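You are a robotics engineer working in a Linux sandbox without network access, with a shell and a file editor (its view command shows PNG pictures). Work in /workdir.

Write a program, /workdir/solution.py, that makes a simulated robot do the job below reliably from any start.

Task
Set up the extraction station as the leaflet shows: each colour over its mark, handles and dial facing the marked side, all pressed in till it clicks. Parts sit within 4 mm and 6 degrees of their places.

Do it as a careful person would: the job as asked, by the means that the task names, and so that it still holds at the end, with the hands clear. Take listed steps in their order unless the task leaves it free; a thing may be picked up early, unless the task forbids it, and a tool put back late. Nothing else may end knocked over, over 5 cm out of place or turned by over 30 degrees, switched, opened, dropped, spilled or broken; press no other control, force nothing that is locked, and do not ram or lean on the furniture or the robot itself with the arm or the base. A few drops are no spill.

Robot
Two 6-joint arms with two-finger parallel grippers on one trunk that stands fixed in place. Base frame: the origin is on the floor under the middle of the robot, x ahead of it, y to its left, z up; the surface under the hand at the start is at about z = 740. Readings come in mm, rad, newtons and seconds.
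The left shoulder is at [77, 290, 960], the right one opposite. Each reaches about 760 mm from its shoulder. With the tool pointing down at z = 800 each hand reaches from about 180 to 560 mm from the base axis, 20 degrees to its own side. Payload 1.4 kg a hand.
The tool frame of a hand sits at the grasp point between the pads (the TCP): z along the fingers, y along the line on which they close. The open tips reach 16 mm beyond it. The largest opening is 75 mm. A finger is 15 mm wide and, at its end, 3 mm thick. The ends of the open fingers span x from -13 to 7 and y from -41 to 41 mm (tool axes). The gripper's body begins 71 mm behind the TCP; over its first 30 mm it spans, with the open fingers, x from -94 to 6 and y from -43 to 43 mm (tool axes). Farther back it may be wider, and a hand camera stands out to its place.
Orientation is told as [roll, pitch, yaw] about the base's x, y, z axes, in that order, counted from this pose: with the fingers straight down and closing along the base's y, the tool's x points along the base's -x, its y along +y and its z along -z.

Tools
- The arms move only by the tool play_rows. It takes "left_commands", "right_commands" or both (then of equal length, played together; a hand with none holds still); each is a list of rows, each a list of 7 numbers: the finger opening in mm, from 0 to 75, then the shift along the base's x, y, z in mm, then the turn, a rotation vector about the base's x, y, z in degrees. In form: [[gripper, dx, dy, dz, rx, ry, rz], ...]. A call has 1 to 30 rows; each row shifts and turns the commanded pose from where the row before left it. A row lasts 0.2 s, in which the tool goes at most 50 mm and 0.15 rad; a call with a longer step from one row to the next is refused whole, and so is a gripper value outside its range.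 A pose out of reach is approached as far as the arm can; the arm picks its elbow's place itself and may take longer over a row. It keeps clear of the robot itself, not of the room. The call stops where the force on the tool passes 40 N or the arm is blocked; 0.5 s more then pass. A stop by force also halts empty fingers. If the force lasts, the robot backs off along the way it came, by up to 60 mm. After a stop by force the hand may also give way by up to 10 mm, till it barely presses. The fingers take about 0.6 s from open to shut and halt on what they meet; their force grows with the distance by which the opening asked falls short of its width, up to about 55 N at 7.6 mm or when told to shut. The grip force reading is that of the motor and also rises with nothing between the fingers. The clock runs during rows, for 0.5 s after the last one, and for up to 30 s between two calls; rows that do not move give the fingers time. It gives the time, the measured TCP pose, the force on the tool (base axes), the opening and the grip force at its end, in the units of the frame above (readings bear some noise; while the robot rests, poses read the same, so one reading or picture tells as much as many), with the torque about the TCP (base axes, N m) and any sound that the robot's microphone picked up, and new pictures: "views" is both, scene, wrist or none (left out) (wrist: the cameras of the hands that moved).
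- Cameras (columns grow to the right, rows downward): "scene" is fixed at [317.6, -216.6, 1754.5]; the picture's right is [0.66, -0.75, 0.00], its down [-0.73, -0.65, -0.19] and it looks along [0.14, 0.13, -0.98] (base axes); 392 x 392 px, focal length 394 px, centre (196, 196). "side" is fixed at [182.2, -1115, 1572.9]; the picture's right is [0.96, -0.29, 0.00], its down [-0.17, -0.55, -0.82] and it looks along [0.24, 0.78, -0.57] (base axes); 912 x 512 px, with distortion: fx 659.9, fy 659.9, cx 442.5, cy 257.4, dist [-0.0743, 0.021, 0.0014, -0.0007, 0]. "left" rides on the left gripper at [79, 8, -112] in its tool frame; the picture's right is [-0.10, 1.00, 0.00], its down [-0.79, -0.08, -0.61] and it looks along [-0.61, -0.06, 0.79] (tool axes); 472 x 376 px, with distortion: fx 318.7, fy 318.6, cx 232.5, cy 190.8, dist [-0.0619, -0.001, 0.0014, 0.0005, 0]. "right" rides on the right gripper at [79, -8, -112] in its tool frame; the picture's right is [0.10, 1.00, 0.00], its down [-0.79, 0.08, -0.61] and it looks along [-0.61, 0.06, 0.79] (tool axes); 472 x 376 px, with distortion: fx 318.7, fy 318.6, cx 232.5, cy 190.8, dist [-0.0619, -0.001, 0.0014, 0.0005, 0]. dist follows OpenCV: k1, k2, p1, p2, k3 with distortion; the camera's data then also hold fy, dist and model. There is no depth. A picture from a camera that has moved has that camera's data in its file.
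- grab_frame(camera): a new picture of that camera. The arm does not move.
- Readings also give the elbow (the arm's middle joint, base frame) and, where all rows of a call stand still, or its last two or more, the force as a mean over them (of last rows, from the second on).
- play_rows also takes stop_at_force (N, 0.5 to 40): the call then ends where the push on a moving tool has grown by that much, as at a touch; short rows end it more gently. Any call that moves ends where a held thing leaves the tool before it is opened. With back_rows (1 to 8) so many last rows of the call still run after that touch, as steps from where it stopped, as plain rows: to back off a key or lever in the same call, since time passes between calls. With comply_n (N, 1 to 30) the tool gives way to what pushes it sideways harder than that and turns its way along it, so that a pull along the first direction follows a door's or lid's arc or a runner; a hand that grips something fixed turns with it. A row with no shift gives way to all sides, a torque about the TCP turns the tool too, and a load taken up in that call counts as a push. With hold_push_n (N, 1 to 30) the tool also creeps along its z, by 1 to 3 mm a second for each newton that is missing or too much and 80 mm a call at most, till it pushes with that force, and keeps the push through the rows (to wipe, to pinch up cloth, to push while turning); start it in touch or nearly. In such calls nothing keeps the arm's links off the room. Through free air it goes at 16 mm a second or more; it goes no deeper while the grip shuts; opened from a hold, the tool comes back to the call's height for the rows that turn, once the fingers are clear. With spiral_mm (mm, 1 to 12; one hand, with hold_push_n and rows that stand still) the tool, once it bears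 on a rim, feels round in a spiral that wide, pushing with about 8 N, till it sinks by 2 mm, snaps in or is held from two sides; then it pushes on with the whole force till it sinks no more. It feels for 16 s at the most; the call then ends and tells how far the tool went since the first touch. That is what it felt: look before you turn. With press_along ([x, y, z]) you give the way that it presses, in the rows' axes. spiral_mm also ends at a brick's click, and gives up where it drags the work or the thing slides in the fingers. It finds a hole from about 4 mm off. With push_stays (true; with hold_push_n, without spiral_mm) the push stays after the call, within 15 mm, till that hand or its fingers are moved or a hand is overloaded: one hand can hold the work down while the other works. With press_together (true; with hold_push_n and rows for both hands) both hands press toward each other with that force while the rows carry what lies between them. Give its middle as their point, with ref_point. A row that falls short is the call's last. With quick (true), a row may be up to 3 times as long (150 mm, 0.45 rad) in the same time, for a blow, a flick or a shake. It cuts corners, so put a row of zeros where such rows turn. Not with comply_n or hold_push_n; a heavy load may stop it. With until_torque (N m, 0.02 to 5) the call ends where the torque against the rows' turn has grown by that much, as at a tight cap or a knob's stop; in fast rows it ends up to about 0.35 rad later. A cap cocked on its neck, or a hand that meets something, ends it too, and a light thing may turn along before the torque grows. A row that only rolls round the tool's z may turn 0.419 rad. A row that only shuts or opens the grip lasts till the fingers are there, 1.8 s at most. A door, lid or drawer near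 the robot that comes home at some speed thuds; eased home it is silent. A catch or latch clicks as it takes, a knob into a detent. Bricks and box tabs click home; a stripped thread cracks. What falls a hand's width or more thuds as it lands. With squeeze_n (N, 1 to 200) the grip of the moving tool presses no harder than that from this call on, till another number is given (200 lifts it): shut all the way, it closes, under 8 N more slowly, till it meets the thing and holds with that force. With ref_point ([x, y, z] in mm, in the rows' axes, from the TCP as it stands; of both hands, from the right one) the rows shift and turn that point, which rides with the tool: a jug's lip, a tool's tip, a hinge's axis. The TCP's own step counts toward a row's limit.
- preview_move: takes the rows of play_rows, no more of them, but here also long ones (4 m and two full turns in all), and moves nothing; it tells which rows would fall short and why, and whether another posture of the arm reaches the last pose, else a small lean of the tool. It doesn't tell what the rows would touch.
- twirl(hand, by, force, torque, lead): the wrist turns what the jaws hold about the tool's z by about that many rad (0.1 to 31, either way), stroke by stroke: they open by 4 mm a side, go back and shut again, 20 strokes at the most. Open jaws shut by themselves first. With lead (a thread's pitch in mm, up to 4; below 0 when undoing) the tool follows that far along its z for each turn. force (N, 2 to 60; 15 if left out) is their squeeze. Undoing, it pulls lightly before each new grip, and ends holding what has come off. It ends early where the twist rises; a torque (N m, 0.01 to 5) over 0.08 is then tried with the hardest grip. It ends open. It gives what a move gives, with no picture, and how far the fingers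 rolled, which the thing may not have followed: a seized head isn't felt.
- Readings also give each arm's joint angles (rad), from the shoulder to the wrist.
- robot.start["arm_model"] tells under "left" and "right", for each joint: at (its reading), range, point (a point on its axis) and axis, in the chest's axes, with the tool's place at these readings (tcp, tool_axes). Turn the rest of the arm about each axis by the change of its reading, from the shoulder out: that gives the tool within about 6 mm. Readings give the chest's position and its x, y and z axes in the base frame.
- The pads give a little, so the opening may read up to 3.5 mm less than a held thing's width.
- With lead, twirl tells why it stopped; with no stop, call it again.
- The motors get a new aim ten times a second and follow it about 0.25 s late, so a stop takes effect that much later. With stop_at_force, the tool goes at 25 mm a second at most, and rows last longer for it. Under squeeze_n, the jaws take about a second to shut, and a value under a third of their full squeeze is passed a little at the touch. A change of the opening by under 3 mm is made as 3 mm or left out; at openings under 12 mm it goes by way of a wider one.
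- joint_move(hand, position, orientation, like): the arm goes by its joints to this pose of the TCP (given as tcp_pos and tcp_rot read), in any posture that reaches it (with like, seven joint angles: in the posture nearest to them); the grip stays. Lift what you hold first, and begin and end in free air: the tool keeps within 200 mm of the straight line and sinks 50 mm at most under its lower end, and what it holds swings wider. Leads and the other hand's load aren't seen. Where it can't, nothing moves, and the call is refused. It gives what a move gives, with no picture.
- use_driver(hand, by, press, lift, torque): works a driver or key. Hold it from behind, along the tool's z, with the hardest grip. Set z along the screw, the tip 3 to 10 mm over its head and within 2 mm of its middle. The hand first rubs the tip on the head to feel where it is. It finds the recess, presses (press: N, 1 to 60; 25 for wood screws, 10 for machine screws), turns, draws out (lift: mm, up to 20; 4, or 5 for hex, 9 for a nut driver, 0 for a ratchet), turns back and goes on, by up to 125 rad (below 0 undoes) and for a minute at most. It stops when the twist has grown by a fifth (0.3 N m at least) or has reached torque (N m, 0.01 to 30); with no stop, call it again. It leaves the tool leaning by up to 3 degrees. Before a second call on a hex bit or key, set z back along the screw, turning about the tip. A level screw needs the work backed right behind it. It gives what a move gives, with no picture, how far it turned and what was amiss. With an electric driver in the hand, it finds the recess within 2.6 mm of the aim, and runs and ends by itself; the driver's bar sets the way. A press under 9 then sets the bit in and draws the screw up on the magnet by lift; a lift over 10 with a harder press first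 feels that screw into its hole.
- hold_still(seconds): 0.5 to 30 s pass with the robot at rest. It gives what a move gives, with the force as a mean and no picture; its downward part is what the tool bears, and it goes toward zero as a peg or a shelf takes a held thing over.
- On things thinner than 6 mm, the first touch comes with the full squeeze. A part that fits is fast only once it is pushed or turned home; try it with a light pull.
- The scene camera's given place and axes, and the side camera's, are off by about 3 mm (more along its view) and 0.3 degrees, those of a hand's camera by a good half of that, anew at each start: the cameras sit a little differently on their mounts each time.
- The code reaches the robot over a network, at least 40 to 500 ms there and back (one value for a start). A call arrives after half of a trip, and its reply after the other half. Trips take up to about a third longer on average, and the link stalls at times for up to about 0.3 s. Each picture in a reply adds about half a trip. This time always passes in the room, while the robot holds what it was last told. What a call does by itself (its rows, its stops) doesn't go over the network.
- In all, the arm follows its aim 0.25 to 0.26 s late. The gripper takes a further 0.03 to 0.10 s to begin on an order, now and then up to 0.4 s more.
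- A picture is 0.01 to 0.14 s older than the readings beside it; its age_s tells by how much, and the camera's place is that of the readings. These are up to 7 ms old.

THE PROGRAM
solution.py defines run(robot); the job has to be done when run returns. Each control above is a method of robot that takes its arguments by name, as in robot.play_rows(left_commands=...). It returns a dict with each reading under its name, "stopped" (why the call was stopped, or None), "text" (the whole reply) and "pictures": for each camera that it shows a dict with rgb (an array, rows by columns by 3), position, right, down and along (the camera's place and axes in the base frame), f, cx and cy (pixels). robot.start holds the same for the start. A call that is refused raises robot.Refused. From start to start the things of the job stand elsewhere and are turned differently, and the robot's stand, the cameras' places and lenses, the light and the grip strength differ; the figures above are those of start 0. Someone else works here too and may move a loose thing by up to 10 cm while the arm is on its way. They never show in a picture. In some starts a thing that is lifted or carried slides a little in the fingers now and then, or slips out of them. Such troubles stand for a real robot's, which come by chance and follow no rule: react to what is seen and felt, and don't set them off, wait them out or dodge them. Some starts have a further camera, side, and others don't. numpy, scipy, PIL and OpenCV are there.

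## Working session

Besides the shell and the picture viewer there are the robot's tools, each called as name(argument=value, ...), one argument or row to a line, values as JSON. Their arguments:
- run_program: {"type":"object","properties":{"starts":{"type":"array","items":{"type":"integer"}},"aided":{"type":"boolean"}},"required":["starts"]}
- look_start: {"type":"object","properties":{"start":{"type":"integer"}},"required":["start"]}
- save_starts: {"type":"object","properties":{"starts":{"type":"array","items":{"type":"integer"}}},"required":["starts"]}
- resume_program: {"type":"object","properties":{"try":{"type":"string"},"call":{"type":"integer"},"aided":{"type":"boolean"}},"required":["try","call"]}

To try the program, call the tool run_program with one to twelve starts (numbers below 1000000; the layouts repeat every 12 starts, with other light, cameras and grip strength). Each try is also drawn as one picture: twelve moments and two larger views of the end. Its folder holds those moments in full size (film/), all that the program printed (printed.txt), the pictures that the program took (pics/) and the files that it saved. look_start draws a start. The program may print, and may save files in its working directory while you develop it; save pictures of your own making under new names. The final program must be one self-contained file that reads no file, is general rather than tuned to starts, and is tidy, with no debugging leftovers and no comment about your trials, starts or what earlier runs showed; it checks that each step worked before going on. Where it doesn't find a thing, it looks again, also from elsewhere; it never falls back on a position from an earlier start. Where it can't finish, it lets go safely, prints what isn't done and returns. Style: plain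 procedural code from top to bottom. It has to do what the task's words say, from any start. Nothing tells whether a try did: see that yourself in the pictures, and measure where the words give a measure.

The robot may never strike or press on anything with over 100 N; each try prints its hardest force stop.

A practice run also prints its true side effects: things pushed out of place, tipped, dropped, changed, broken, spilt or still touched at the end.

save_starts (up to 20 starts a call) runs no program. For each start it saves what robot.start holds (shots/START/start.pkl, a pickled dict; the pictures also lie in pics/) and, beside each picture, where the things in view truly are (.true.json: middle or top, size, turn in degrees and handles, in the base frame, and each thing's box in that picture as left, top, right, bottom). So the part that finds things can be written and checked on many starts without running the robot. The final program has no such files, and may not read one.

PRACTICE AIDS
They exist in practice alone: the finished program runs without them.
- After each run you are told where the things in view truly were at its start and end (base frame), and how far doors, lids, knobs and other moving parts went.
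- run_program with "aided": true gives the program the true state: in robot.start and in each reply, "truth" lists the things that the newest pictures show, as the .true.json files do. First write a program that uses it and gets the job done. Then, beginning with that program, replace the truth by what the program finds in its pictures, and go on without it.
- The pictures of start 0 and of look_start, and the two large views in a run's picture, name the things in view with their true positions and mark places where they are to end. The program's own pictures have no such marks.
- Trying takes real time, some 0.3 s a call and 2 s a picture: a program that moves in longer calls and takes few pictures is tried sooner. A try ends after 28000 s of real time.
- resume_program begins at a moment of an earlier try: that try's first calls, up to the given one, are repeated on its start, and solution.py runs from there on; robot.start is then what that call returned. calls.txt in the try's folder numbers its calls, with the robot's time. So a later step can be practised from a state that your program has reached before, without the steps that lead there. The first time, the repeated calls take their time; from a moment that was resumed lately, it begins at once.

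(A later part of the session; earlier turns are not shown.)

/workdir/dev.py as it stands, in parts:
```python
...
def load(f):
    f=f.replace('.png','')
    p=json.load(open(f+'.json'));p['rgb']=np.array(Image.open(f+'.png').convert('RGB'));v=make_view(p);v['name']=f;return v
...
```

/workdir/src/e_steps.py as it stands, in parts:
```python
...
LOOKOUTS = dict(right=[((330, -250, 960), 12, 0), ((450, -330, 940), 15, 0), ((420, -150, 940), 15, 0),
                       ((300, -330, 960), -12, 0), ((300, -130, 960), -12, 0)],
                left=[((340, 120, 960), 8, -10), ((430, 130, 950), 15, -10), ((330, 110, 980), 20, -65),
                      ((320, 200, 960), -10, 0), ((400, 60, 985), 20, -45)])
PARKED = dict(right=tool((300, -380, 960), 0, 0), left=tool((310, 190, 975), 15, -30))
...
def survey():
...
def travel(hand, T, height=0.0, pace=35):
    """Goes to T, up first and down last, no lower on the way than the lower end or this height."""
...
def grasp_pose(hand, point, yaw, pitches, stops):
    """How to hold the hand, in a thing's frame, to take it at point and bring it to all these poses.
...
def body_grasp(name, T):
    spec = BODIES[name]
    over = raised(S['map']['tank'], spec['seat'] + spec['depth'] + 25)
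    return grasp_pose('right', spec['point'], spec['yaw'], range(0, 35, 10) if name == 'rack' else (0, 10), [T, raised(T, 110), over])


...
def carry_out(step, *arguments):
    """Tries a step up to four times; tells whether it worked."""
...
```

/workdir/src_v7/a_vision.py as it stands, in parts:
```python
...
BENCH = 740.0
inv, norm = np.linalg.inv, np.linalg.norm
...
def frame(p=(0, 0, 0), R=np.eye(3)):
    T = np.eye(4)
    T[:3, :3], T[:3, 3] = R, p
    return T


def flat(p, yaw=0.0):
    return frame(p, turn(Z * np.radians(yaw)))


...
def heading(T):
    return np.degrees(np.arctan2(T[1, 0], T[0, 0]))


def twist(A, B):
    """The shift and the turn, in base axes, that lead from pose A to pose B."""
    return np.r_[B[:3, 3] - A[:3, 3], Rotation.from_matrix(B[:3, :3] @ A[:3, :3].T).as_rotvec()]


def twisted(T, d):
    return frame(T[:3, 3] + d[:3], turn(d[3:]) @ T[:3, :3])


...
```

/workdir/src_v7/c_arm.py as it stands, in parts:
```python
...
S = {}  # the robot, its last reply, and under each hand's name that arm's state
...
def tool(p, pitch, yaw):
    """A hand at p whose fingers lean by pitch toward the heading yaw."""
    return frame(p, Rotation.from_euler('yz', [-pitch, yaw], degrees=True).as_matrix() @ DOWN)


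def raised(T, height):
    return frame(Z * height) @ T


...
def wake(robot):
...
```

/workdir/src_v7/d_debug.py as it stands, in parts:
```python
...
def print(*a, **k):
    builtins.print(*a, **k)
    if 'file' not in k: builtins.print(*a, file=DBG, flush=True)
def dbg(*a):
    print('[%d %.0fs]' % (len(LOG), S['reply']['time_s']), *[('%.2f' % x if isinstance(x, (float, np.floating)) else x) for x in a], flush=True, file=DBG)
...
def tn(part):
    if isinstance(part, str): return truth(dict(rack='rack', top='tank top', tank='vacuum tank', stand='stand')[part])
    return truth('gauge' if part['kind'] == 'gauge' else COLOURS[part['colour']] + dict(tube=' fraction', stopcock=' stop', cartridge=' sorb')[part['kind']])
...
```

```bash
cd /workdir; cat > an29.py <<'EOF'
import pickle,glob,numpy as np
for d in sorted(glob.glob('runs/0[23]*_start*')):
    try: L,V=pickle.load(open(d+'/log.pkl','rb'))
    except Exception: continue
    if len(L)<60: continue
    last={}
    for i,l in enumerate(L):
        r=l['reply']
        for t in r.get('truth',[]):
            n=t['name'];c=np.array(t['centre'])
            if n in last:
                j,p=last[n]
                near=min(np.linalg.norm(np.array(x['reply'][h+'_tcp_pos'])-q) for h in ('left','right') for x,q in ((L[j],p),(l,c)))
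                shut=min(x['reply'][h+'_width'] for h in ('right',) for x in (L[j],l))
                if np.linalg.norm(c-p)>12 and abs(c[2]-p[2])<2 and c[2]<790 and not(near<110 and shut<8) and not (n=='tank top' and near<60) and i-j<3:
                    print(d[5:],n,j,i,p,c,'hand',round(near),'t',r['time_s'])
            last[n]=(i,c)
EOF
python3 an29.py | head -40
```

```text
021_start7 tank top 90 91 [ 568. -390.  758.] [ 617. -388.  758.] hand 78 t 186.4
021_start7 tank top 91 92 [ 617. -388.  758.] [ 642. -386.  758.] hand 67 t 189.4
022_start11 tank top 83 84 [ 572. -376.  758.] [ 520. -376.  758.] hand 80 t 165.3
022_start19 collecting rack 17 18 [ 410. -381.  780.] [ 440. -325.  780.] hand 97 t 43.0
022_start19 collecting rack 18 19 [ 440. -325.  780.] [ 453. -301.  780.] hand 75 t 46.2
026_start19 tank top 86 87 [ 568. -390.  758.] [ 572. -360.  758.] hand 67 t 222.6
026_start19 tank top 87 88 [ 572. -360.  758.] [ 582. -298.  758.] hand 67 t 226.0
026_start21 tank top 93 94 [ 631. -380.  758.] [ 695. -389.  758.] hand 90 t 226.9
028_start29 collecting rack 15 16 [ 385. -264.  780.] [ 334. -279.  780.] hand 90 t 37.2
028_start29 collecting rack 16 17 [ 334. -279.  780.] [ 313. -286.  780.] hand 75 t 39.3
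028_start31 tank top 86 87 [ 568. -390.  758.] [ 537. -359.  759.] hand 77 t 195.9
028_start31 tank top 87 88 [ 537. -359.  759.] [ 515. -334.  758.] hand 70 t 198.6
028_start32 collecting rack 18 19 [ 429. -352.  780.] [ 449. -294.  780.] hand 96 t 46.1
028_start32 collecting rack 19 20 [ 449. -294.  780.] [ 461. -258.  780.] hand 83 t 48.3
028_start35 vacuum tank 5 6 [ 532. -132.  786.] [ 579. -142.  786.] hand 131 t 13.9
028_start35 vacuum tank 6 7 [ 579. -142.  786.] [ 623. -155.  786.] hand 128 t 15.9
029_start47 collecting rack 18 19 [ 364. -269.  780.] [ 304. -264.  780.] hand 100 t 44.0
029_start47 collecting rack 19 20 [ 304. -264.  780.] [ 281. -263.  780.] hand 100 t 46.6
030_start28 collecting rack 18 19 [ 374. -381.  780.] [ 431. -400.  780.] hand 93 t 45.3
030_start55 vacuum tank 6 7 [ 504. -114.  786.] [435. -97. 786.] hand 117 t 16.6
031_start68 vacuum tank 5 6 [ 575. -135.  786.] [ 603. -163.  786.] hand 106 t 17.8
031_start68 vacuum tank 6 7 [ 603. -163.  786.] [ 623. -183.  786.] hand 106 t 20.2
```

```bash
cd /workdir; cat > an30.py <<'EOF'
from lib import *
S.update(done=[],parts=[],map=dict(tank=flat((400,-90,740),-158)))
name=sys.argv[1]
for yaw in (-57,-90,-122) if name=='rack' else (-76,-102):
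    print(name,yaw)
    xs=range(260,600,20) if name=='rack' else range(460,820,20)
    print('    ',' '.join('%3d'%x for x in xs))
    for y in range(-500,-130,60):
        row=[]
        for x in xs:
            T=flat((x,y,740),yaw)
            G=body_grasp(name,T if name=='rack' else frame(15*X)@T);tag=' '
            if G is None and name=='top':
                G=grasp_pose('right', (0, 22, 36), 90, range(10, 65, 5), [T, raised(T, 40)]);tag='d'
            row.append('  -' if G is None else tag+'%2d'%round(np.degrees(np.arccos(-G[2,2]))))
        print(y,' '.join(row))
EOF
export OMP_NUM_THREADS=1; (timeout 550 python3 an30.py rack > /tmp/a0 2>&1 & timeout 550 python3 an30.py top > /tmp/a1 2>&1; wait); cat /tmp/a0 /tmp/a1
```

```text
rack -57
     260 280 300 320 340 360 380 400 420 440 460 480 500 520 540 560 580
-500   0   0   0   0   0   0   0   0   0   0  10  10  20  30  30   -   -
-440   0   0   0   0   0   0   0   0   0   0   0  10  10  20  30  30  30
-380   0   0   0   0   0   0   0   0   0   0   0   0  10  10  20  30  30
-320   0   0   0   0   0   0   0   0   0   0   0   0  10  10  20  20  30
-260   0   0   0   0   0   0   0   0   0   0   0   0  10  10  20  20  30
-200   0   0   0   0   0   0   0   0   0   0   0  10  10  20  20  30  30
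-140   0   0   0   0   0   0   0   0   0   0  10  10  20  20  20  30  30
rack -90
     260 280 300 320 340 360 380 400 420 440 460 480 500 520 540 560 580
-500   0   0   0   0   0   0   0   0   0   0  10  10  20  20  30  30  30
-440   0   0   0   0   0   0   0   0   0   0   0  10  10  20  20  30  30
-380   0   0   0   0   0   0   0   0   0   0   0  10  10  20  20  20  30
-320   0   0   0   0   0   0   0   0   0   0   0   0  10  10  20  20  30
-260   0   0   0   0   0   0   0   0   0   0   0   0  10  10  20  20  30
-200   0   0   0   0   0   0   0   0   0   0   0  10  10  20  20  20  30
-140   0   0   0   0   0   0   0   0   0   0  10  10  20  20  20  30  30
rack -122
     260 280 300 320 340 360 380 400 420 440 460 480 500 520 540 560 580
-500   0   0   0   0   0   0   0   0   0  10  10  10  20  20  30  30  30
-440   0   0   0   0   0   0   0   0   0   0   0  10  10  20  20  30  30
-380   0   0   0   0   0   0   0   0   0   0   0   0  10  20  20  20  30
-320   0   0   0   0   0   0   0   0   0   0   0   0  10  10  20  20  30
-260   0   0   0   0   0   0   0   0   0   0   0   0  10  10  20  20  30
-200   0   0   0   0   0   0   0   0   0   0   0   0  10  20  20  30  30
-140   0   0   0   0   0   0   0   0   0   0   0  10  20  20  30  30  30
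top -76
     460 480 500 520 540 560 580 600 620 640 660 680 700 720 740 760 780 800
-500 d10 d10 d10 d20 d25 d30 d35 d40 d45 d50 d55 d60 d60   -   -   -   -   -
-440 d10 d10 d10   0   0 d20 d25 d30 d40 d45 d50 d55 d60 d60   -   -   -   -
-380   0   0   0   0   0 d20 d25 d30 d35 d40 d45 d50 d55 d60 d60   -   -   -
-320   0   0   0   0   0 d20 d20 d25 d30 d35 d40 d45 d55 d60 d60   -   -   -
-260   0   0   0   0   0 d20 d20 d25 d30 d35 d40 d45 d50 d60 d60   -   -   -
-200   0   0   0   0 d15 d20 d25 d30 d35 d40 d45 d50 d55 d60 d60   -   -   -
-140   0   0   0  10 d20 d25 d30 d30 d35 d40 d45 d50 d55 d55   -   -   -   -
top -102
     460 480 500 520 540 560 580 600 620 640 660 680 700 720 740 760 780 800
-500   0   0   0 d20 d20 d25 d30 d35 d40 d45 d50 d55 d60 d60   -   -   -   -
-440   0   0   0   0 d15 d20 d25 d30 d35 d40 d45 d50 d55 d60 d60   -   -   -
-380   0   0   0   0  10 d20 d25 d30 d35 d35 d40 d45 d55 d60 d60   -   -   -
-320   0   0   0  10  10 d20 d20 d25 d30 d35 d40 d45 d50 d60 d60   -   -   -
-260   0   0   0  10  10 d20 d25 d25 d30 d35 d40 d45 d55 d60 d60   -   -   -
-200   0   0  10  10 d15 d20 d25 d30 d35 d40 d45 d50 d55 d55   -   -   -   -
-140   0  10  10 d15 d20 d25 d30 d35 d40 d45 d50 d55 d60 d60   -   -   -   -
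```

```bash
cd /workdir; cat > src/x_far.py <<'EOF'


def run(robot):
    global tank_routes
    wake(robot)
    S.update(map={}, parts=[], done=[])
    survey()
    keep = tank_routes
    T = S['map']['tank']
    far = flat((T[0, 3] + (90 if T[0, 3] < 600 else 80), T[1, 3] - 10, BENCH), heading(T))
    tank_routes = lambda T: [[T, raised(T, 25), raised(twisted(T, twist(T, far) / 2), 25), raised(far, T[2, 3] - BENCH + 25), raised(far, T[2, 3] - BENCH)]]
    travel('left', PARKED['left'], 960)
    carry_out(carry_tank)
    tank_routes = keep
    travel('right', tool(*LOOKOUTS['right'][0]), 900)
    dbg('===== far', tn('tank'))
    print(carry_out(place_tank))
EOF
python3 build.py e_steps.py,x_far.py
```

```text
1482 lines
```

run_program(
  starts=[2,6,8,9,11,5],
  aided=true,
)

```text
start 2: the program ran to its end; ended at 111 s after 52 calls; force stops 0; side effects: none; picture: runs/032_start2/film.png
truly, at the start (base frame, mm): vacuum tank middle [593.0, -121.0, 786.0], turned -111.0 degrees; collecting rack middle [462.0, -369.0, 780.0], turned -65.0 degrees; tank top middle [674.0, -367.0, 758.0], turned -90.0 degrees; red fraction tube middle [495.0, 103.0, 789.0], turned -84.0 degrees; yellow fraction tube middle [500.0, 59.0, 789.0], turned -84.0 degrees; blue fraction tube middle [491.0, 147.0, 789.0], turned -84.0 degrees; vacuum gauge middle [539.0, 107.0, 788.0], turned -84.0 degrees; red stopcock middle [408.0, 50.0, 775.0], turned -84.0 degrees; red sorbent cartridge middle [456.0, 55.0, 777.0], turned -84.0 degrees; yellow stopcock middle [399.0, 137.0, 775.0], turned -84.0 degrees; yellow sorbent cartridge middle [451.0, 98.0, 777.0], turned -84.0 degrees; blue stopcock middle [403.0, 93.0, 775.0], turned -84.0 degrees; blue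 sorbent cartridge middle [447.0, 142.0, 777.0], turned -84.0 degrees; cartridge stand middle [473.0, 101.0, 753.0], turned -84.0 degrees; knurled ring nut middle [490.0, 219.0, 765.0], turned -90.0 degrees; stator middle [480.0, 297.0, 751.0], turned -90.0 degrees
truly, at the end (base frame, mm): vacuum tank middle [386.0, -99.0, 786.0], turned -160.0 degrees; collecting rack middle [462.0, -369.0, 780.0], turned -65.0 degrees; tank top middle [674.0, -367.0, 758.0], turned -90.0 degrees; red fraction tube middle [495.0, 103.0, 789.0], turned -84.0 degrees; yellow fraction tube middle [500.0, 59.0, 789.0], turned -84.0 degrees; blue fraction tube middle [491.0, 147.0, 789.0], turned -84.0 degrees; vacuum gauge middle [539.0, 107.0, 788.0], turned -84.0 degrees; red stopcock middle [408.0, 50.0, 775.0], turned -84.0 degrees; red sorbent cartridge middle [456.0, 55.0, 777.0], turned -84.0 degrees; yellow stopcock middle [399.0, 137.0, 775.0], turned -84.0 degrees; yellow sorbent cartridge middle [451.0, 98.0, 777.0], turned -84.0 degrees; blue stopcock middle [403.0, 93.0, 775.0], turned -84.0 degrees; blue sorbent cartridge middle [447.0, 142.0, 777.0], turned -84.0 degrees; cartridge stand middle [473.0, 101.0, 753.0], turned -84.0 degrees; knurled ring nut middle [490.0, 219.0, 765.0], turned -90.0 degrees; stator middle [480.0, 297.0, 751.0], turned -90.0 degrees
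True

start 6: the program ran to its end; ended at 107 s after 54 calls; force stops 0; side effects: none; picture: runs/032_start6/film.png
truly, at the start (base frame, mm): vacuum tank middle [583.0, -127.0, 786.0], turned -89.0 degrees; collecting rack middle [456.0, -295.0, 780.0], turned -112.0 degrees; tank top middle [715.0, -328.0, 758.0], turned -100.0 degrees; red fraction tube middle [521.0, 85.0, 789.0], turned -98.0 degrees; yellow fraction tube middle [515.0, 41.0, 789.0], turned -98.0 degrees; blue fraction tube middle [527.0, 128.0, 789.0], turned -98.0 degrees; vacuum gauge middle [564.0, 79.0, 788.0], turned -98.0 degrees; red stopcock middle [423.0, 54.0, 775.0], turned -98.0 degrees; red sorbent cartridge middle [471.0, 47.0, 777.0], turned -98.0 degrees; yellow stopcock middle [435.0, 141.0, 775.0], turned -98.0 degrees; yellow sorbent cartridge middle [477.0, 91.0, 777.0], turned -98.0 degrees; blue stopcock middle [429.0, 97.0, 775.0], turned -98.0 degrees; blue sorbent cartridge middle [483.0, 134.0, 777.0], turned -98.0 degrees; cartridge stand middle [499.0, 88.0, 753.0], turned -98.0 degrees; knurled ring nut middle [540.0, 219.0, 765.0], turned -90.0 degrees; stator middle [530.0, 297.0, 751.0], turned -90.0 degrees
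truly, at the end (base frame, mm): vacuum tank middle [392.0, -95.0, 786.0], turned -157.0 degrees; collecting rack middle [456.0, -295.0, 780.0], turned -112.0 degrees; tank top middle [715.0, -328.0, 758.0], turned -100.0 degrees; red fraction tube middle [521.0, 85.0, 789.0], turned -98.0 degrees; yellow fraction tube middle [515.0, 41.0, 789.0], turned -98.0 degrees; blue fraction tube middle [527.0, 128.0, 789.0], turned -98.0 degrees; vacuum gauge middle [564.0, 79.0, 788.0], turned -98.0 degrees; red stopcock middle [423.0, 54.0, 775.0], turned -98.0 degrees; red sorbent cartridge middle [471.0, 47.0, 777.0], turned -98.0 degrees; yellow stopcock middle [435.0, 141.0, 775.0], turned -98.0 degrees; yellow sorbent cartridge middle [477.0, 91.0, 777.0], turned -98.0 degrees; blue stopcock middle [429.0, 97.0, 775.0], turned -98.0 degrees; blue sorbent cartridge middle [483.0, 134.0, 777.0], turned -98.0 degrees; cartridge stand middle [499.0, 88.0, 753.0], turned -98.0 degrees; knurled ring nut middle [540.0, 219.0, 765.0], turned -90.0 degrees; stator middle [530.0, 297.0, 751.0], turned -90.0 degrees
True

start 8: the program ran to its end; ended at 105 s after 54 calls; force stops 0; side effects: none; picture: runs/032_start8/film.png
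truly, at the start (base frame, mm): vacuum tank middle [575.0, -135.0, 786.0], turned -66.0 degrees; collecting rack middle [429.0, -352.0, 780.0], turned -89.0 degrees; tank top middle [648.0, -390.0, 758.0], turned -78.0 degrees; red fraction tube middle [504.0, 84.0, 789.0], turned -104.0 degrees; yellow fraction tube middle [493.0, 42.0, 789.0], turned -104.0 degrees; blue fraction tube middle [515.0, 127.0, 789.0], turned -104.0 degrees; vacuum gauge middle [547.0, 73.0, 788.0], turned -104.0 degrees; red stopcock middle [404.0, 65.0, 775.0], turned -104.0 degrees; red sorbent cartridge middle [451.0, 53.0, 777.0], turned -104.0 degrees; yellow stopcock middle [426.0, 150.0, 775.0], turned -104.0 degrees; yellow sorbent cartridge middle [462.0, 95.0, 777.0], turned -104.0 degrees; blue stopcock middle [415.0, 107.0, 775.0], turned -104.0 degrees; blue sorbent cartridge middle [473.0, 138.0, 777.0], turned -104.0 degrees; stator middle [480.0, 297.0, 751.0], turned -90.0 degrees; cartridge stand middle [483.0, 90.0, 753.0], turned -104.0 degrees; stator ring middle [538.0, 635.0, 753.0], turned -90.0 degrees
truly, at the end (base frame, mm): vacuum tank middle [388.0, -102.0, 786.0], turned -159.0 degrees; collecting rack middle [429.0, -352.0, 780.0], turned -89.0 degrees; tank top middle [648.0, -390.0, 758.0], turned -78.0 degrees; red fraction tube middle [504.0, 84.0, 789.0], turned -104.0 degrees; yellow fraction tube middle [493.0, 42.0, 789.0], turned -104.0 degrees; blue fraction tube middle [515.0, 127.0, 789.0], turned -104.0 degrees; vacuum gauge middle [547.0, 73.0, 788.0], turned -104.0 degrees; red stopcock middle [404.0, 65.0, 775.0], turned -104.0 degrees; red sorbent cartridge middle [451.0, 53.0, 777.0], turned -104.0 degrees; yellow stopcock middle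 [426.0, 150.0, 775.0], turned -104.0 degrees; yellow sorbent cartridge middle [462.0, 95.0, 777.0], turned -104.0 degrees; blue stopcock middle [415.0, 107.0, 775.0], turned -104.0 degrees; blue sorbent cartridge middle [473.0, 138.0, 777.0], turned -104.0 degrees; cartridge stand middle [483.0, 90.0, 753.0], turned -104.0 degrees; knurled ring nut middle [490.0, 219.0, 765.0], turned -90.0 degrees; stator middle [480.0, 297.0, 751.0], turned -90.0 degrees
True

start 9: the program ran to its end; ended at 250 s after 131 calls; force stops 0; side effects: none; picture: runs/032_start9/film.png
truly, at the start (base frame, mm): vacuum tank middle [612.0, -122.0, 786.0], turned -124.0 degrees; collecting rack middle [432.0, -243.0, 780.0], turned -85.0 degrees; tank top middle [631.0, -380.0, 758.0], turned -102.0 degrees; red fraction tube middle [538.0, 98.0, 789.0], turned -84.0 degrees; yellow fraction tube middle [543.0, 54.0, 789.0], turned -84.0 degrees; blue fraction tube middle [534.0, 142.0, 789.0], turned -84.0 degrees; vacuum gauge middle [582.0, 103.0, 788.0], turned -84.0 degrees; red stopcock middle [451.0, 44.0, 775.0], turned -84.0 degrees; red sorbent cartridge middle [499.0, 50.0, 777.0], turned -84.0 degrees; yellow stopcock middle [442.0, 132.0, 775.0], turned -84.0 degrees; yellow sorbent cartridge middle [494.0, 93.0, 777.0], turned -84.0 degrees; blue stopcock middle [446.0, 88.0, 775.0], turned -84.0 degrees; blue sorbent cartridge middle [490.0, 137.0, 777.0], turned -84.0 degrees; knurled ring nut middle [490.0, 219.0, 765.0], turned -90.0 degrees; cartridge stand middle [516.0, 96.0, 753.0], turned -84.0 degrees; stator middle [480.0, 297.0, 751.0], turned -90.0 degrees
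truly, at the end (base frame, mm): vacuum tank middle [392.0, -98.0, 786.0], turned -152.0 degrees; collecting rack middle [432.0, -243.0, 780.0], turned -85.0 degrees; tank top middle [631.0, -380.0, 758.0], turned -102.0 degrees; red fraction tube middle [538.0, 98.0, 789.0], turned -84.0 degrees; yellow fraction tube middle [543.0, 54.0, 789.0], turned -84.0 degrees; blue fraction tube middle [534.0, 142.0, 789.0], turned -84.0 degrees; vacuum gauge middle [582.0, 103.0, 788.0], turned -84.0 degrees; red stopcock middle [451.0, 44.0, 775.0], turned -84.0 degrees; red sorbent cartridge middle [499.0, 50.0, 777.0], turned -84.0 degrees; yellow stopcock middle [442.0, 132.0, 775.0], turned -84.0 degrees; yellow sorbent cartridge middle [494.0, 93.0, 777.0], turned -84.0 degrees; blue stopcock middle [446.0, 88.0, 775.0], turned -84.0 degrees; blue sorbent cartridge middle [490.0, 137.0, 777.0], turned -84.0 degrees; knurled ring nut middle [490.0, 219.0, 765.0], turned -90.0 degrees; cartridge stand middle [516.0, 96.0, 753.0], turned -84.0 degrees; stator middle [480.0, 297.0, 751.0], turned -90.0 degrees
Trouble: the hand does not get over the tank.
Trouble: the hand does not get over the tank.
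Trouble: the hand does not get over the tank.
Trouble: the hand does not get over the tank.
True

start 11: the program ran to its end; ended at 90 s after 54 calls; force stops 0; side effects: none; picture: runs/032_start11/film.png
truly, at the start (base frame, mm): vacuum tank middle [532.0, -132.0, 786.0], turned -71.0 degrees; collecting rack middle [364.0, -269.0, 780.0], turned -106.0 degrees; tank top middle [572.0, -376.0, 758.0], turned -91.0 degrees; red fraction tube middle [532.0, 96.0, 789.0], turned -89.0 degrees; yellow fraction tube middle [533.0, 52.0, 789.0], turned -89.0 degrees; blue fraction tube middle [531.0, 140.0, 789.0], turned -89.0 degrees; vacuum gauge middle [576.0, 97.0, 788.0], turned -89.0 degrees; red stopcock middle [440.0, 50.0, 775.0], turned -89.0 degrees; red sorbent cartridge middle [489.0, 51.0, 777.0], turned -89.0 degrees; yellow stopcock middle [438.0, 138.0, 775.0], turned -89.0 degrees; yellow sorbent cartridge middle [488.0, 95.0, 777.0], turned -89.0 degrees; blue stopcock middle [439.0, 94.0, 775.0], turned -89.0 degrees; blue sorbent cartridge middle [487.0, 139.0, 777.0], turned -89.0 degrees; knurled ring nut middle [440.0, 219.0, 765.0], turned -90.0 degrees; stator middle [430.0, 297.0, 751.0], turned -90.0 degrees; cartridge stand middle [510.0, 95.0, 753.0], turned -89.0 degrees
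truly, at the end (base frame, mm): vacuum tank middle [394.0, -89.0, 786.0], turned -159.0 degrees; collecting rack middle [364.0, -269.0, 780.0], turned -106.0 degrees; tank top middle [572.0, -376.0, 758.0], turned -91.0 degrees; red fraction tube middle [532.0, 96.0, 789.0], turned -89.0 degrees; yellow fraction tube middle [533.0, 52.0, 789.0], turned -89.0 degrees; blue fraction tube middle [531.0, 140.0, 789.0], turned -89.0 degrees; vacuum gauge middle [576.0, 97.0, 788.0], turned -89.0 degrees; red stopcock middle [440.0, 50.0, 775.0], turned -89.0 degrees; red sorbent cartridge middle [489.0, 51.0, 777.0], turned -89.0 degrees; yellow stopcock middle [438.0, 138.0, 775.0], turned -89.0 degrees; yellow sorbent cartridge middle [488.0, 95.0, 777.0], turned -89.0 degrees; blue stopcock middle [439.0, 94.0, 775.0], turned -89.0 degrees; blue sorbent cartridge middle [487.0, 139.0, 777.0], turned -89.0 degrees; knurled ring nut middle [440.0, 219.0, 765.0], turned -90.0 degrees; cartridge stand middle [510.0, 95.0, 753.0], turned -89.0 degrees; stator middle [430.0, 297.0, 751.0], turned -90.0 degrees
True

start 5: the program ran to its end; ended at 99 s after 54 calls; force stops 0; side effects: none; picture: runs/032_start5/film.png
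truly, at the start (base frame, mm): vacuum tank middle [571.0, -95.0, 786.0], turned -110.0 degrees; collecting rack middle [385.0, -264.0, 780.0], turned -64.0 degrees; tank top middle [606.0, -342.0, 758.0], turned -86.0 degrees; red fraction tube middle [478.0, 137.0, 789.0], turned -88.0 degrees; yellow fraction tube middle [480.0, 93.0, 789.0], turned -88.0 degrees; blue fraction tube middle [477.0, 181.0, 789.0], turned -88.0 degrees; vacuum gauge middle [522.0, 138.0, 788.0], turned -88.0 degrees; red stopcock middle [387.0, 91.0, 775.0], turned -88.0 degrees; red sorbent cartridge middle [436.0, 92.0, 777.0], turned -88.0 degrees; yellow stopcock middle [385.0, 179.0, 775.0], turned -88.0 degrees; yellow sorbent cartridge middle [434.0, 136.0, 777.0], turned -88.0 degrees; blue stopcock middle [386.0, 135.0, 775.0], turned -88.0 degrees; blue sorbent cartridge middle [433.0, 180.0, 777.0], turned -88.0 degrees; stator middle [430.0, 347.0, 751.0], turned -90.0 degrees; cartridge stand middle [456.0, 137.0, 753.0], turned -88.0 degrees; knurled ring nut middle [440.0, 269.0, 765.0], turned -90.0 degrees
truly, at the end (base frame, mm): vacuum tank middle [391.0, -85.0, 786.0], turned -161.0 degrees; collecting rack middle [385.0, -264.0, 780.0], turned -64.0 degrees; tank top middle [606.0, -342.0, 758.0], turned -86.0 degrees; red fraction tube middle [478.0, 137.0, 789.0], turned -88.0 degrees; yellow fraction tube middle [480.0, 93.0, 789.0], turned -88.0 degrees; blue fraction tube middle [477.0, 181.0, 789.0], turned -88.0 degrees; vacuum gauge middle [522.0, 138.0, 788.0], turned -88.0 degrees; red stopcock middle [387.0, 91.0, 775.0], turned -88.0 degrees; red sorbent cartridge middle [436.0, 92.0, 777.0], turned -88.0 degrees; yellow stopcock middle [385.0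, 179.0, 775.0], turned -88.0 degrees; yellow sorbent cartridge middle [434.0, 136.0, 777.0], turned -88.0 degrees; blue stopcock middle [386.0, 135.0, 775.0], turned -88.0 degrees; blue sorbent cartridge middle [433.0, 180.0, 777.0], turned -88.0 degrees; cartridge stand middle [456.0, 137.0, 753.0], turned -88.0 degrees; knurled ring nut middle [440.0, 269.0, 765.0], turned -90.0 degrees; stator middle [430.0, 347.0, 751.0], turned -90.0 degrees
True
```

```bash
cd /workdir; ls; ls runs | tail -20; wc -l src/*.py; cat runs/032_start9/dbg.txt | head -80
```

```text
an1.py
an10.py
an11.py
an12.py
an13.py
an14.py
an15.py
an16.py
an17.py
an18.py
an19.py
an2.py
an20.py
an21.py
an22.py
an23.py
an24.py
an25.py
an26.py
an27.py
an28.py
an29.py
an3.py
an30.py
an4.py
an5.py
an6.py
an7.py
an8.py
an9.py
brief.sh
build.py
cal1.py
cal2.py
cal3.py
cal4.py
crop.py
dev.py
ds1.pkl
ds1.py
ds2.pkl
ds2.py
fin.py
geo.py
hdr.py
kin.py
lay.py
lib.py
mont.py
pics
raw.py
runs
shots
show.py
solution.py
src
src_v1
src_v2
src_v3
src_v4
src_v5
src_v6
src_v7
start0
sub.py
summ.py
t1.py
t2.py
t_search.py
tank_obs.pkl
top.py
tr.py
v
vis.py
030_start57
030_start58
031_start58
031_start59
031_start60
031_start61
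031_start62
031_start63
031_start64
031_start65
031_start66
031_start67
031_start68
031_start69
032_start11
032_start2
032_start5
032_start6
032_start8
032_start9
  315 src/a_vision.py
  154 src/b_models.py
  216 src/c_arm.py
   52 src/d_debug.py
  723 src/e_steps.py
  105 src/old_e_steps.py
  182 src/old_x_main.py
   17 src/x_far.py
   50 src/x_lid.py
  182 src/x_main.py
   24 src/x_probe.py
   45 src/x_settle.py
   39 src/x_spiral.py
   33 src/x_test1.py
   23 src/x_turn.py
 2160 total
[3 3s]   see #0 stand [513.   77.  742.7] rpy [ -0.4  -3.1 -84.9] 0.83 540
[3 3s] tube [(np.float32(1.1116389), (2, 1, 0)), (np.float32(3.0), (2, 0, 1))]
[3 3s] stopcock [(np.float32(1.0721989), (0, 2, 1)), (np.float32(3.0), (1, 2, 0))]
[3 3s] cartridge [(np.float32(1.1246127), (2, 0, 1)), (np.float32(3.0), (2, 1, 0))]
[3 3s]   see #1 rack [ 438.7 -238.6  744.2] rpy [  1.5   3.1 -89.8] 0.87 281
[3 3s]   see #2 tank [ 631.3 -136.9  741.3] rpy [   0.2    0.5 -127.7] 0.86 93
[3 3s]   no top in #3
[4 8s]   no top in #4
[5 11s]   see #5 top [ 627.3 -400.7  743.6] rpy [   0.8   -0.7 -106.7] 0.87 239
[7 16s]   no tank in #6
[8 20s]   see #7 tank [ 626.4 -132.7  736.5] rpy [  -3.3    0.2 -127.9] 0.88 100
[8 20s] approach tank pitch 45.00 off [217.8  75.6 -89.4  -7.8 -30.1 -36.4]
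[9 23s]   no tank in #8
[10 29s]   see #9 tank [ 638.8 -141.8  741.7] rpy [  -0.4   -0.1 -127.8] 0.93 55
[10 29s] approach tank pitch 50.00 off [221.3  74.1 -90.7 -12.2 -36.6 -36.6]
[11 32s]   no tank in #10
[12 37s]   see #11 tank [ 641.1 -142.9  742.6] rpy [   1.    -0.1 -127.6] 0.90 52
[12 37s] approach tank pitch 50.00 off [220.3  76.9 -94.4 -13.1 -37.4 -36.6]
[13 40s]   no tank in #12
[14 45s]   see #13 tank [ 638.1 -139.8  740.7] rpy [  -0.2    0.4 -127.5] 0.91 56
[14 45s] approach tank pitch 50.00 off [220.1  74.  -95.8 -11.9 -36.9 -36.2]
[15 48s]   no tank in #14
[16 53s]   see #15 tank [ 637.2 -141.   739.7] rpy [  -0.4   -0.  -127.5] 0.92 58
[16 53s] approach tank pitch 50.00 off [221.3  74.4 -92.5 -12.  -36.3 -36.3]
[17 56s]   no tank in #16
[18 60s]   see #17 tank [ 638.9 -142.4  740.4] rpy [   0.7    0.  -127.5] 0.93 56
[18 60s] approach tank pitch 50.00 off [218.3  75.  -96.4 -12.9 -37.  -36.4]
Trouble: the hand does not get over the tank.
[20 65s]   no tank in #18
[21 71s]   see #19 tank [ 637.1 -140.6  738.6] rpy [  -1.    -0.1 -127.6] 0.91 60
[21 71s] approach tank pitch 50.00 off [223.   75.4 -92.2 -11.8 -36.3 -36. ]
[22 74s]   no tank in #20
[23 78s]   see #21 tank [ 641.  -144.7  738.2] rpy [   1.2   -1.9 -127.9] 0.84 50
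[23 78s] approach tank pitch 50.00 off [224.   81.4 -90.5 -14.4 -35.9 -37.5]
[24 81s]   no tank in #22
[25 86s]   see #23 tank [ 640.7 -135.1  747.9] rpy [  -0.7    1.5 -127.9] 0.91 53
[25 86s] approach tank pitch 50.00 off [221.4  76.5 -91.1 -11.2 -37.5 -36.3]
[26 89s]   no tank in #24
[27 95s]   see #25 tank [ 639.6 -140.9  742.4] rpy [   0.3    0.3 -127.5] 0.92 53
[27 95s] approach tank pitch 50.00 off [220.6  74.8 -94.3 -12.6 -37.3 -36.1]
[28 98s]   no tank in #26
[29 102s]   see #27 tank [ 638.8 -140.8  739.7] rpy [   0.4    0.2 -127.5] 0.90 54
[29 102s] approach tank pitch 50.00 off [220.7  76.5 -96.  -12.5 -37.4 -36.2]
[30 106s]   no tank in #28
[31 110s]   see #29 tank [ 637.3 -140.   737.2] rpy [  -0.    -0.2 -127.3] 0.84 56
[31 110s] approach tank pitch 50.00 off [221.2  77.5 -94.5 -12.3 -36.7 -36.3]
Trouble: the hand does not get over the tank.
[33 116s]   no tank in #30
[34 121s]   see #31 tank [ 636.9 -139.5  739.3] rpy [   0.1    0.3 -127.3] 0.91 68
[34 121s] approach tank pitch 50.00 off [218.6  77.1 -95.6 -12.3 -37.  -36. ]
[35 124s]   no tank in #32
[36 129s]   see #33 tank [ 634.3 -140.8  738.5] rpy [  -0.3   -0.2 -127.5] 0.92 69
[36 129s] approach tank pitch 50.00 off [218.1  76.9 -94.6 -12.3 -36.6 -36.4]
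[37 132s]   no tank in #34
[38 138s]   see #35 tank [ 638.4 -140.3  737.9] rpy [  -0.     0.  -127.4] 0.91 57
[38 138s] approach tank pitch 50.00 off [221.8  74.6 -95.8 -12.1 -36.9 -36. ]
[39 141s]   no tank in #36
[40 145s]   see #37 tank [ 637.5 -140.3  739.2] rpy [   0.1    0.2 -127.3] 0.92 58
[40 145s] approach tank pitch 50.00 off [219.9  74.8 -96.5 -12.  -37.2 -35.9]
[41 148s]   no tank in #38
[42 154s]   see #39 tank [ 635.7 -141.3  737.4] rpy [  -1.1   -0.4 -127.7] 0.88 55
[42 154s] approach tank pitch 50.00 off [222.9  73.5 -91.3 -11.8 -35.8 -36.6]
[43 157s]   no tank in #40
[44 162s]   see #41 tank [ 639.4 -143.4  743.4] rpy [   1.    -0.1 -127.7] 0.92 54
[44 162s] approach tank pitch 50.00 off [217.5  75.8 -92.5 -13.1 -37.4 -36.6]
Trouble: the hand does not get over the tank.
[46 167s]   no tank in #42
[47 172s]   see #43 tank [ 636.3 -140.2  740.2] rpy [  -0.5    0.  -127.7] 0.91 57
[47 172s] approach tank pitch 50.00 off [220.9  75.5 -91.9 -11.9 -36.5 -36.4]
[48 175s]   no tank in #44
[49 180s]   see #45 tank [ 637.4 -142.1  741.6] rpy [   0.3   -0.2 -127.9] 0.90 52
[49 180s] approach tank pitch 50.00 off [219.   76.  -92.  -13.  -36.7 -36.8]
[50 183s]   no tank in #46
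[51 188s]   see #47 tank [ 638.4 -140.   741.6] rpy [  -0.2    0.2 -127.7] 0.90 56
[51 188s] approach tank pitch 50.00 off [222.2  75.8 -91.7 -12.  -36.6 -36.3]
[52 191s]   no tank in #48
[53 196s]   see #49 tank [ 639.2 -140.7  740.6] rpy [   0.7    0.2 -127.4] 0.89 53
[53 196s] approach tank pitch 50.00 off [219.3  75.8 -94.9 -12.7 -37.4 -36.1]
[54 199s]   no tank in #50
[55 204s]   see #51 tank [ 635.9 -139.8  738.5] rpy [   0.2    0.2 -127.4] 0.92 58
```

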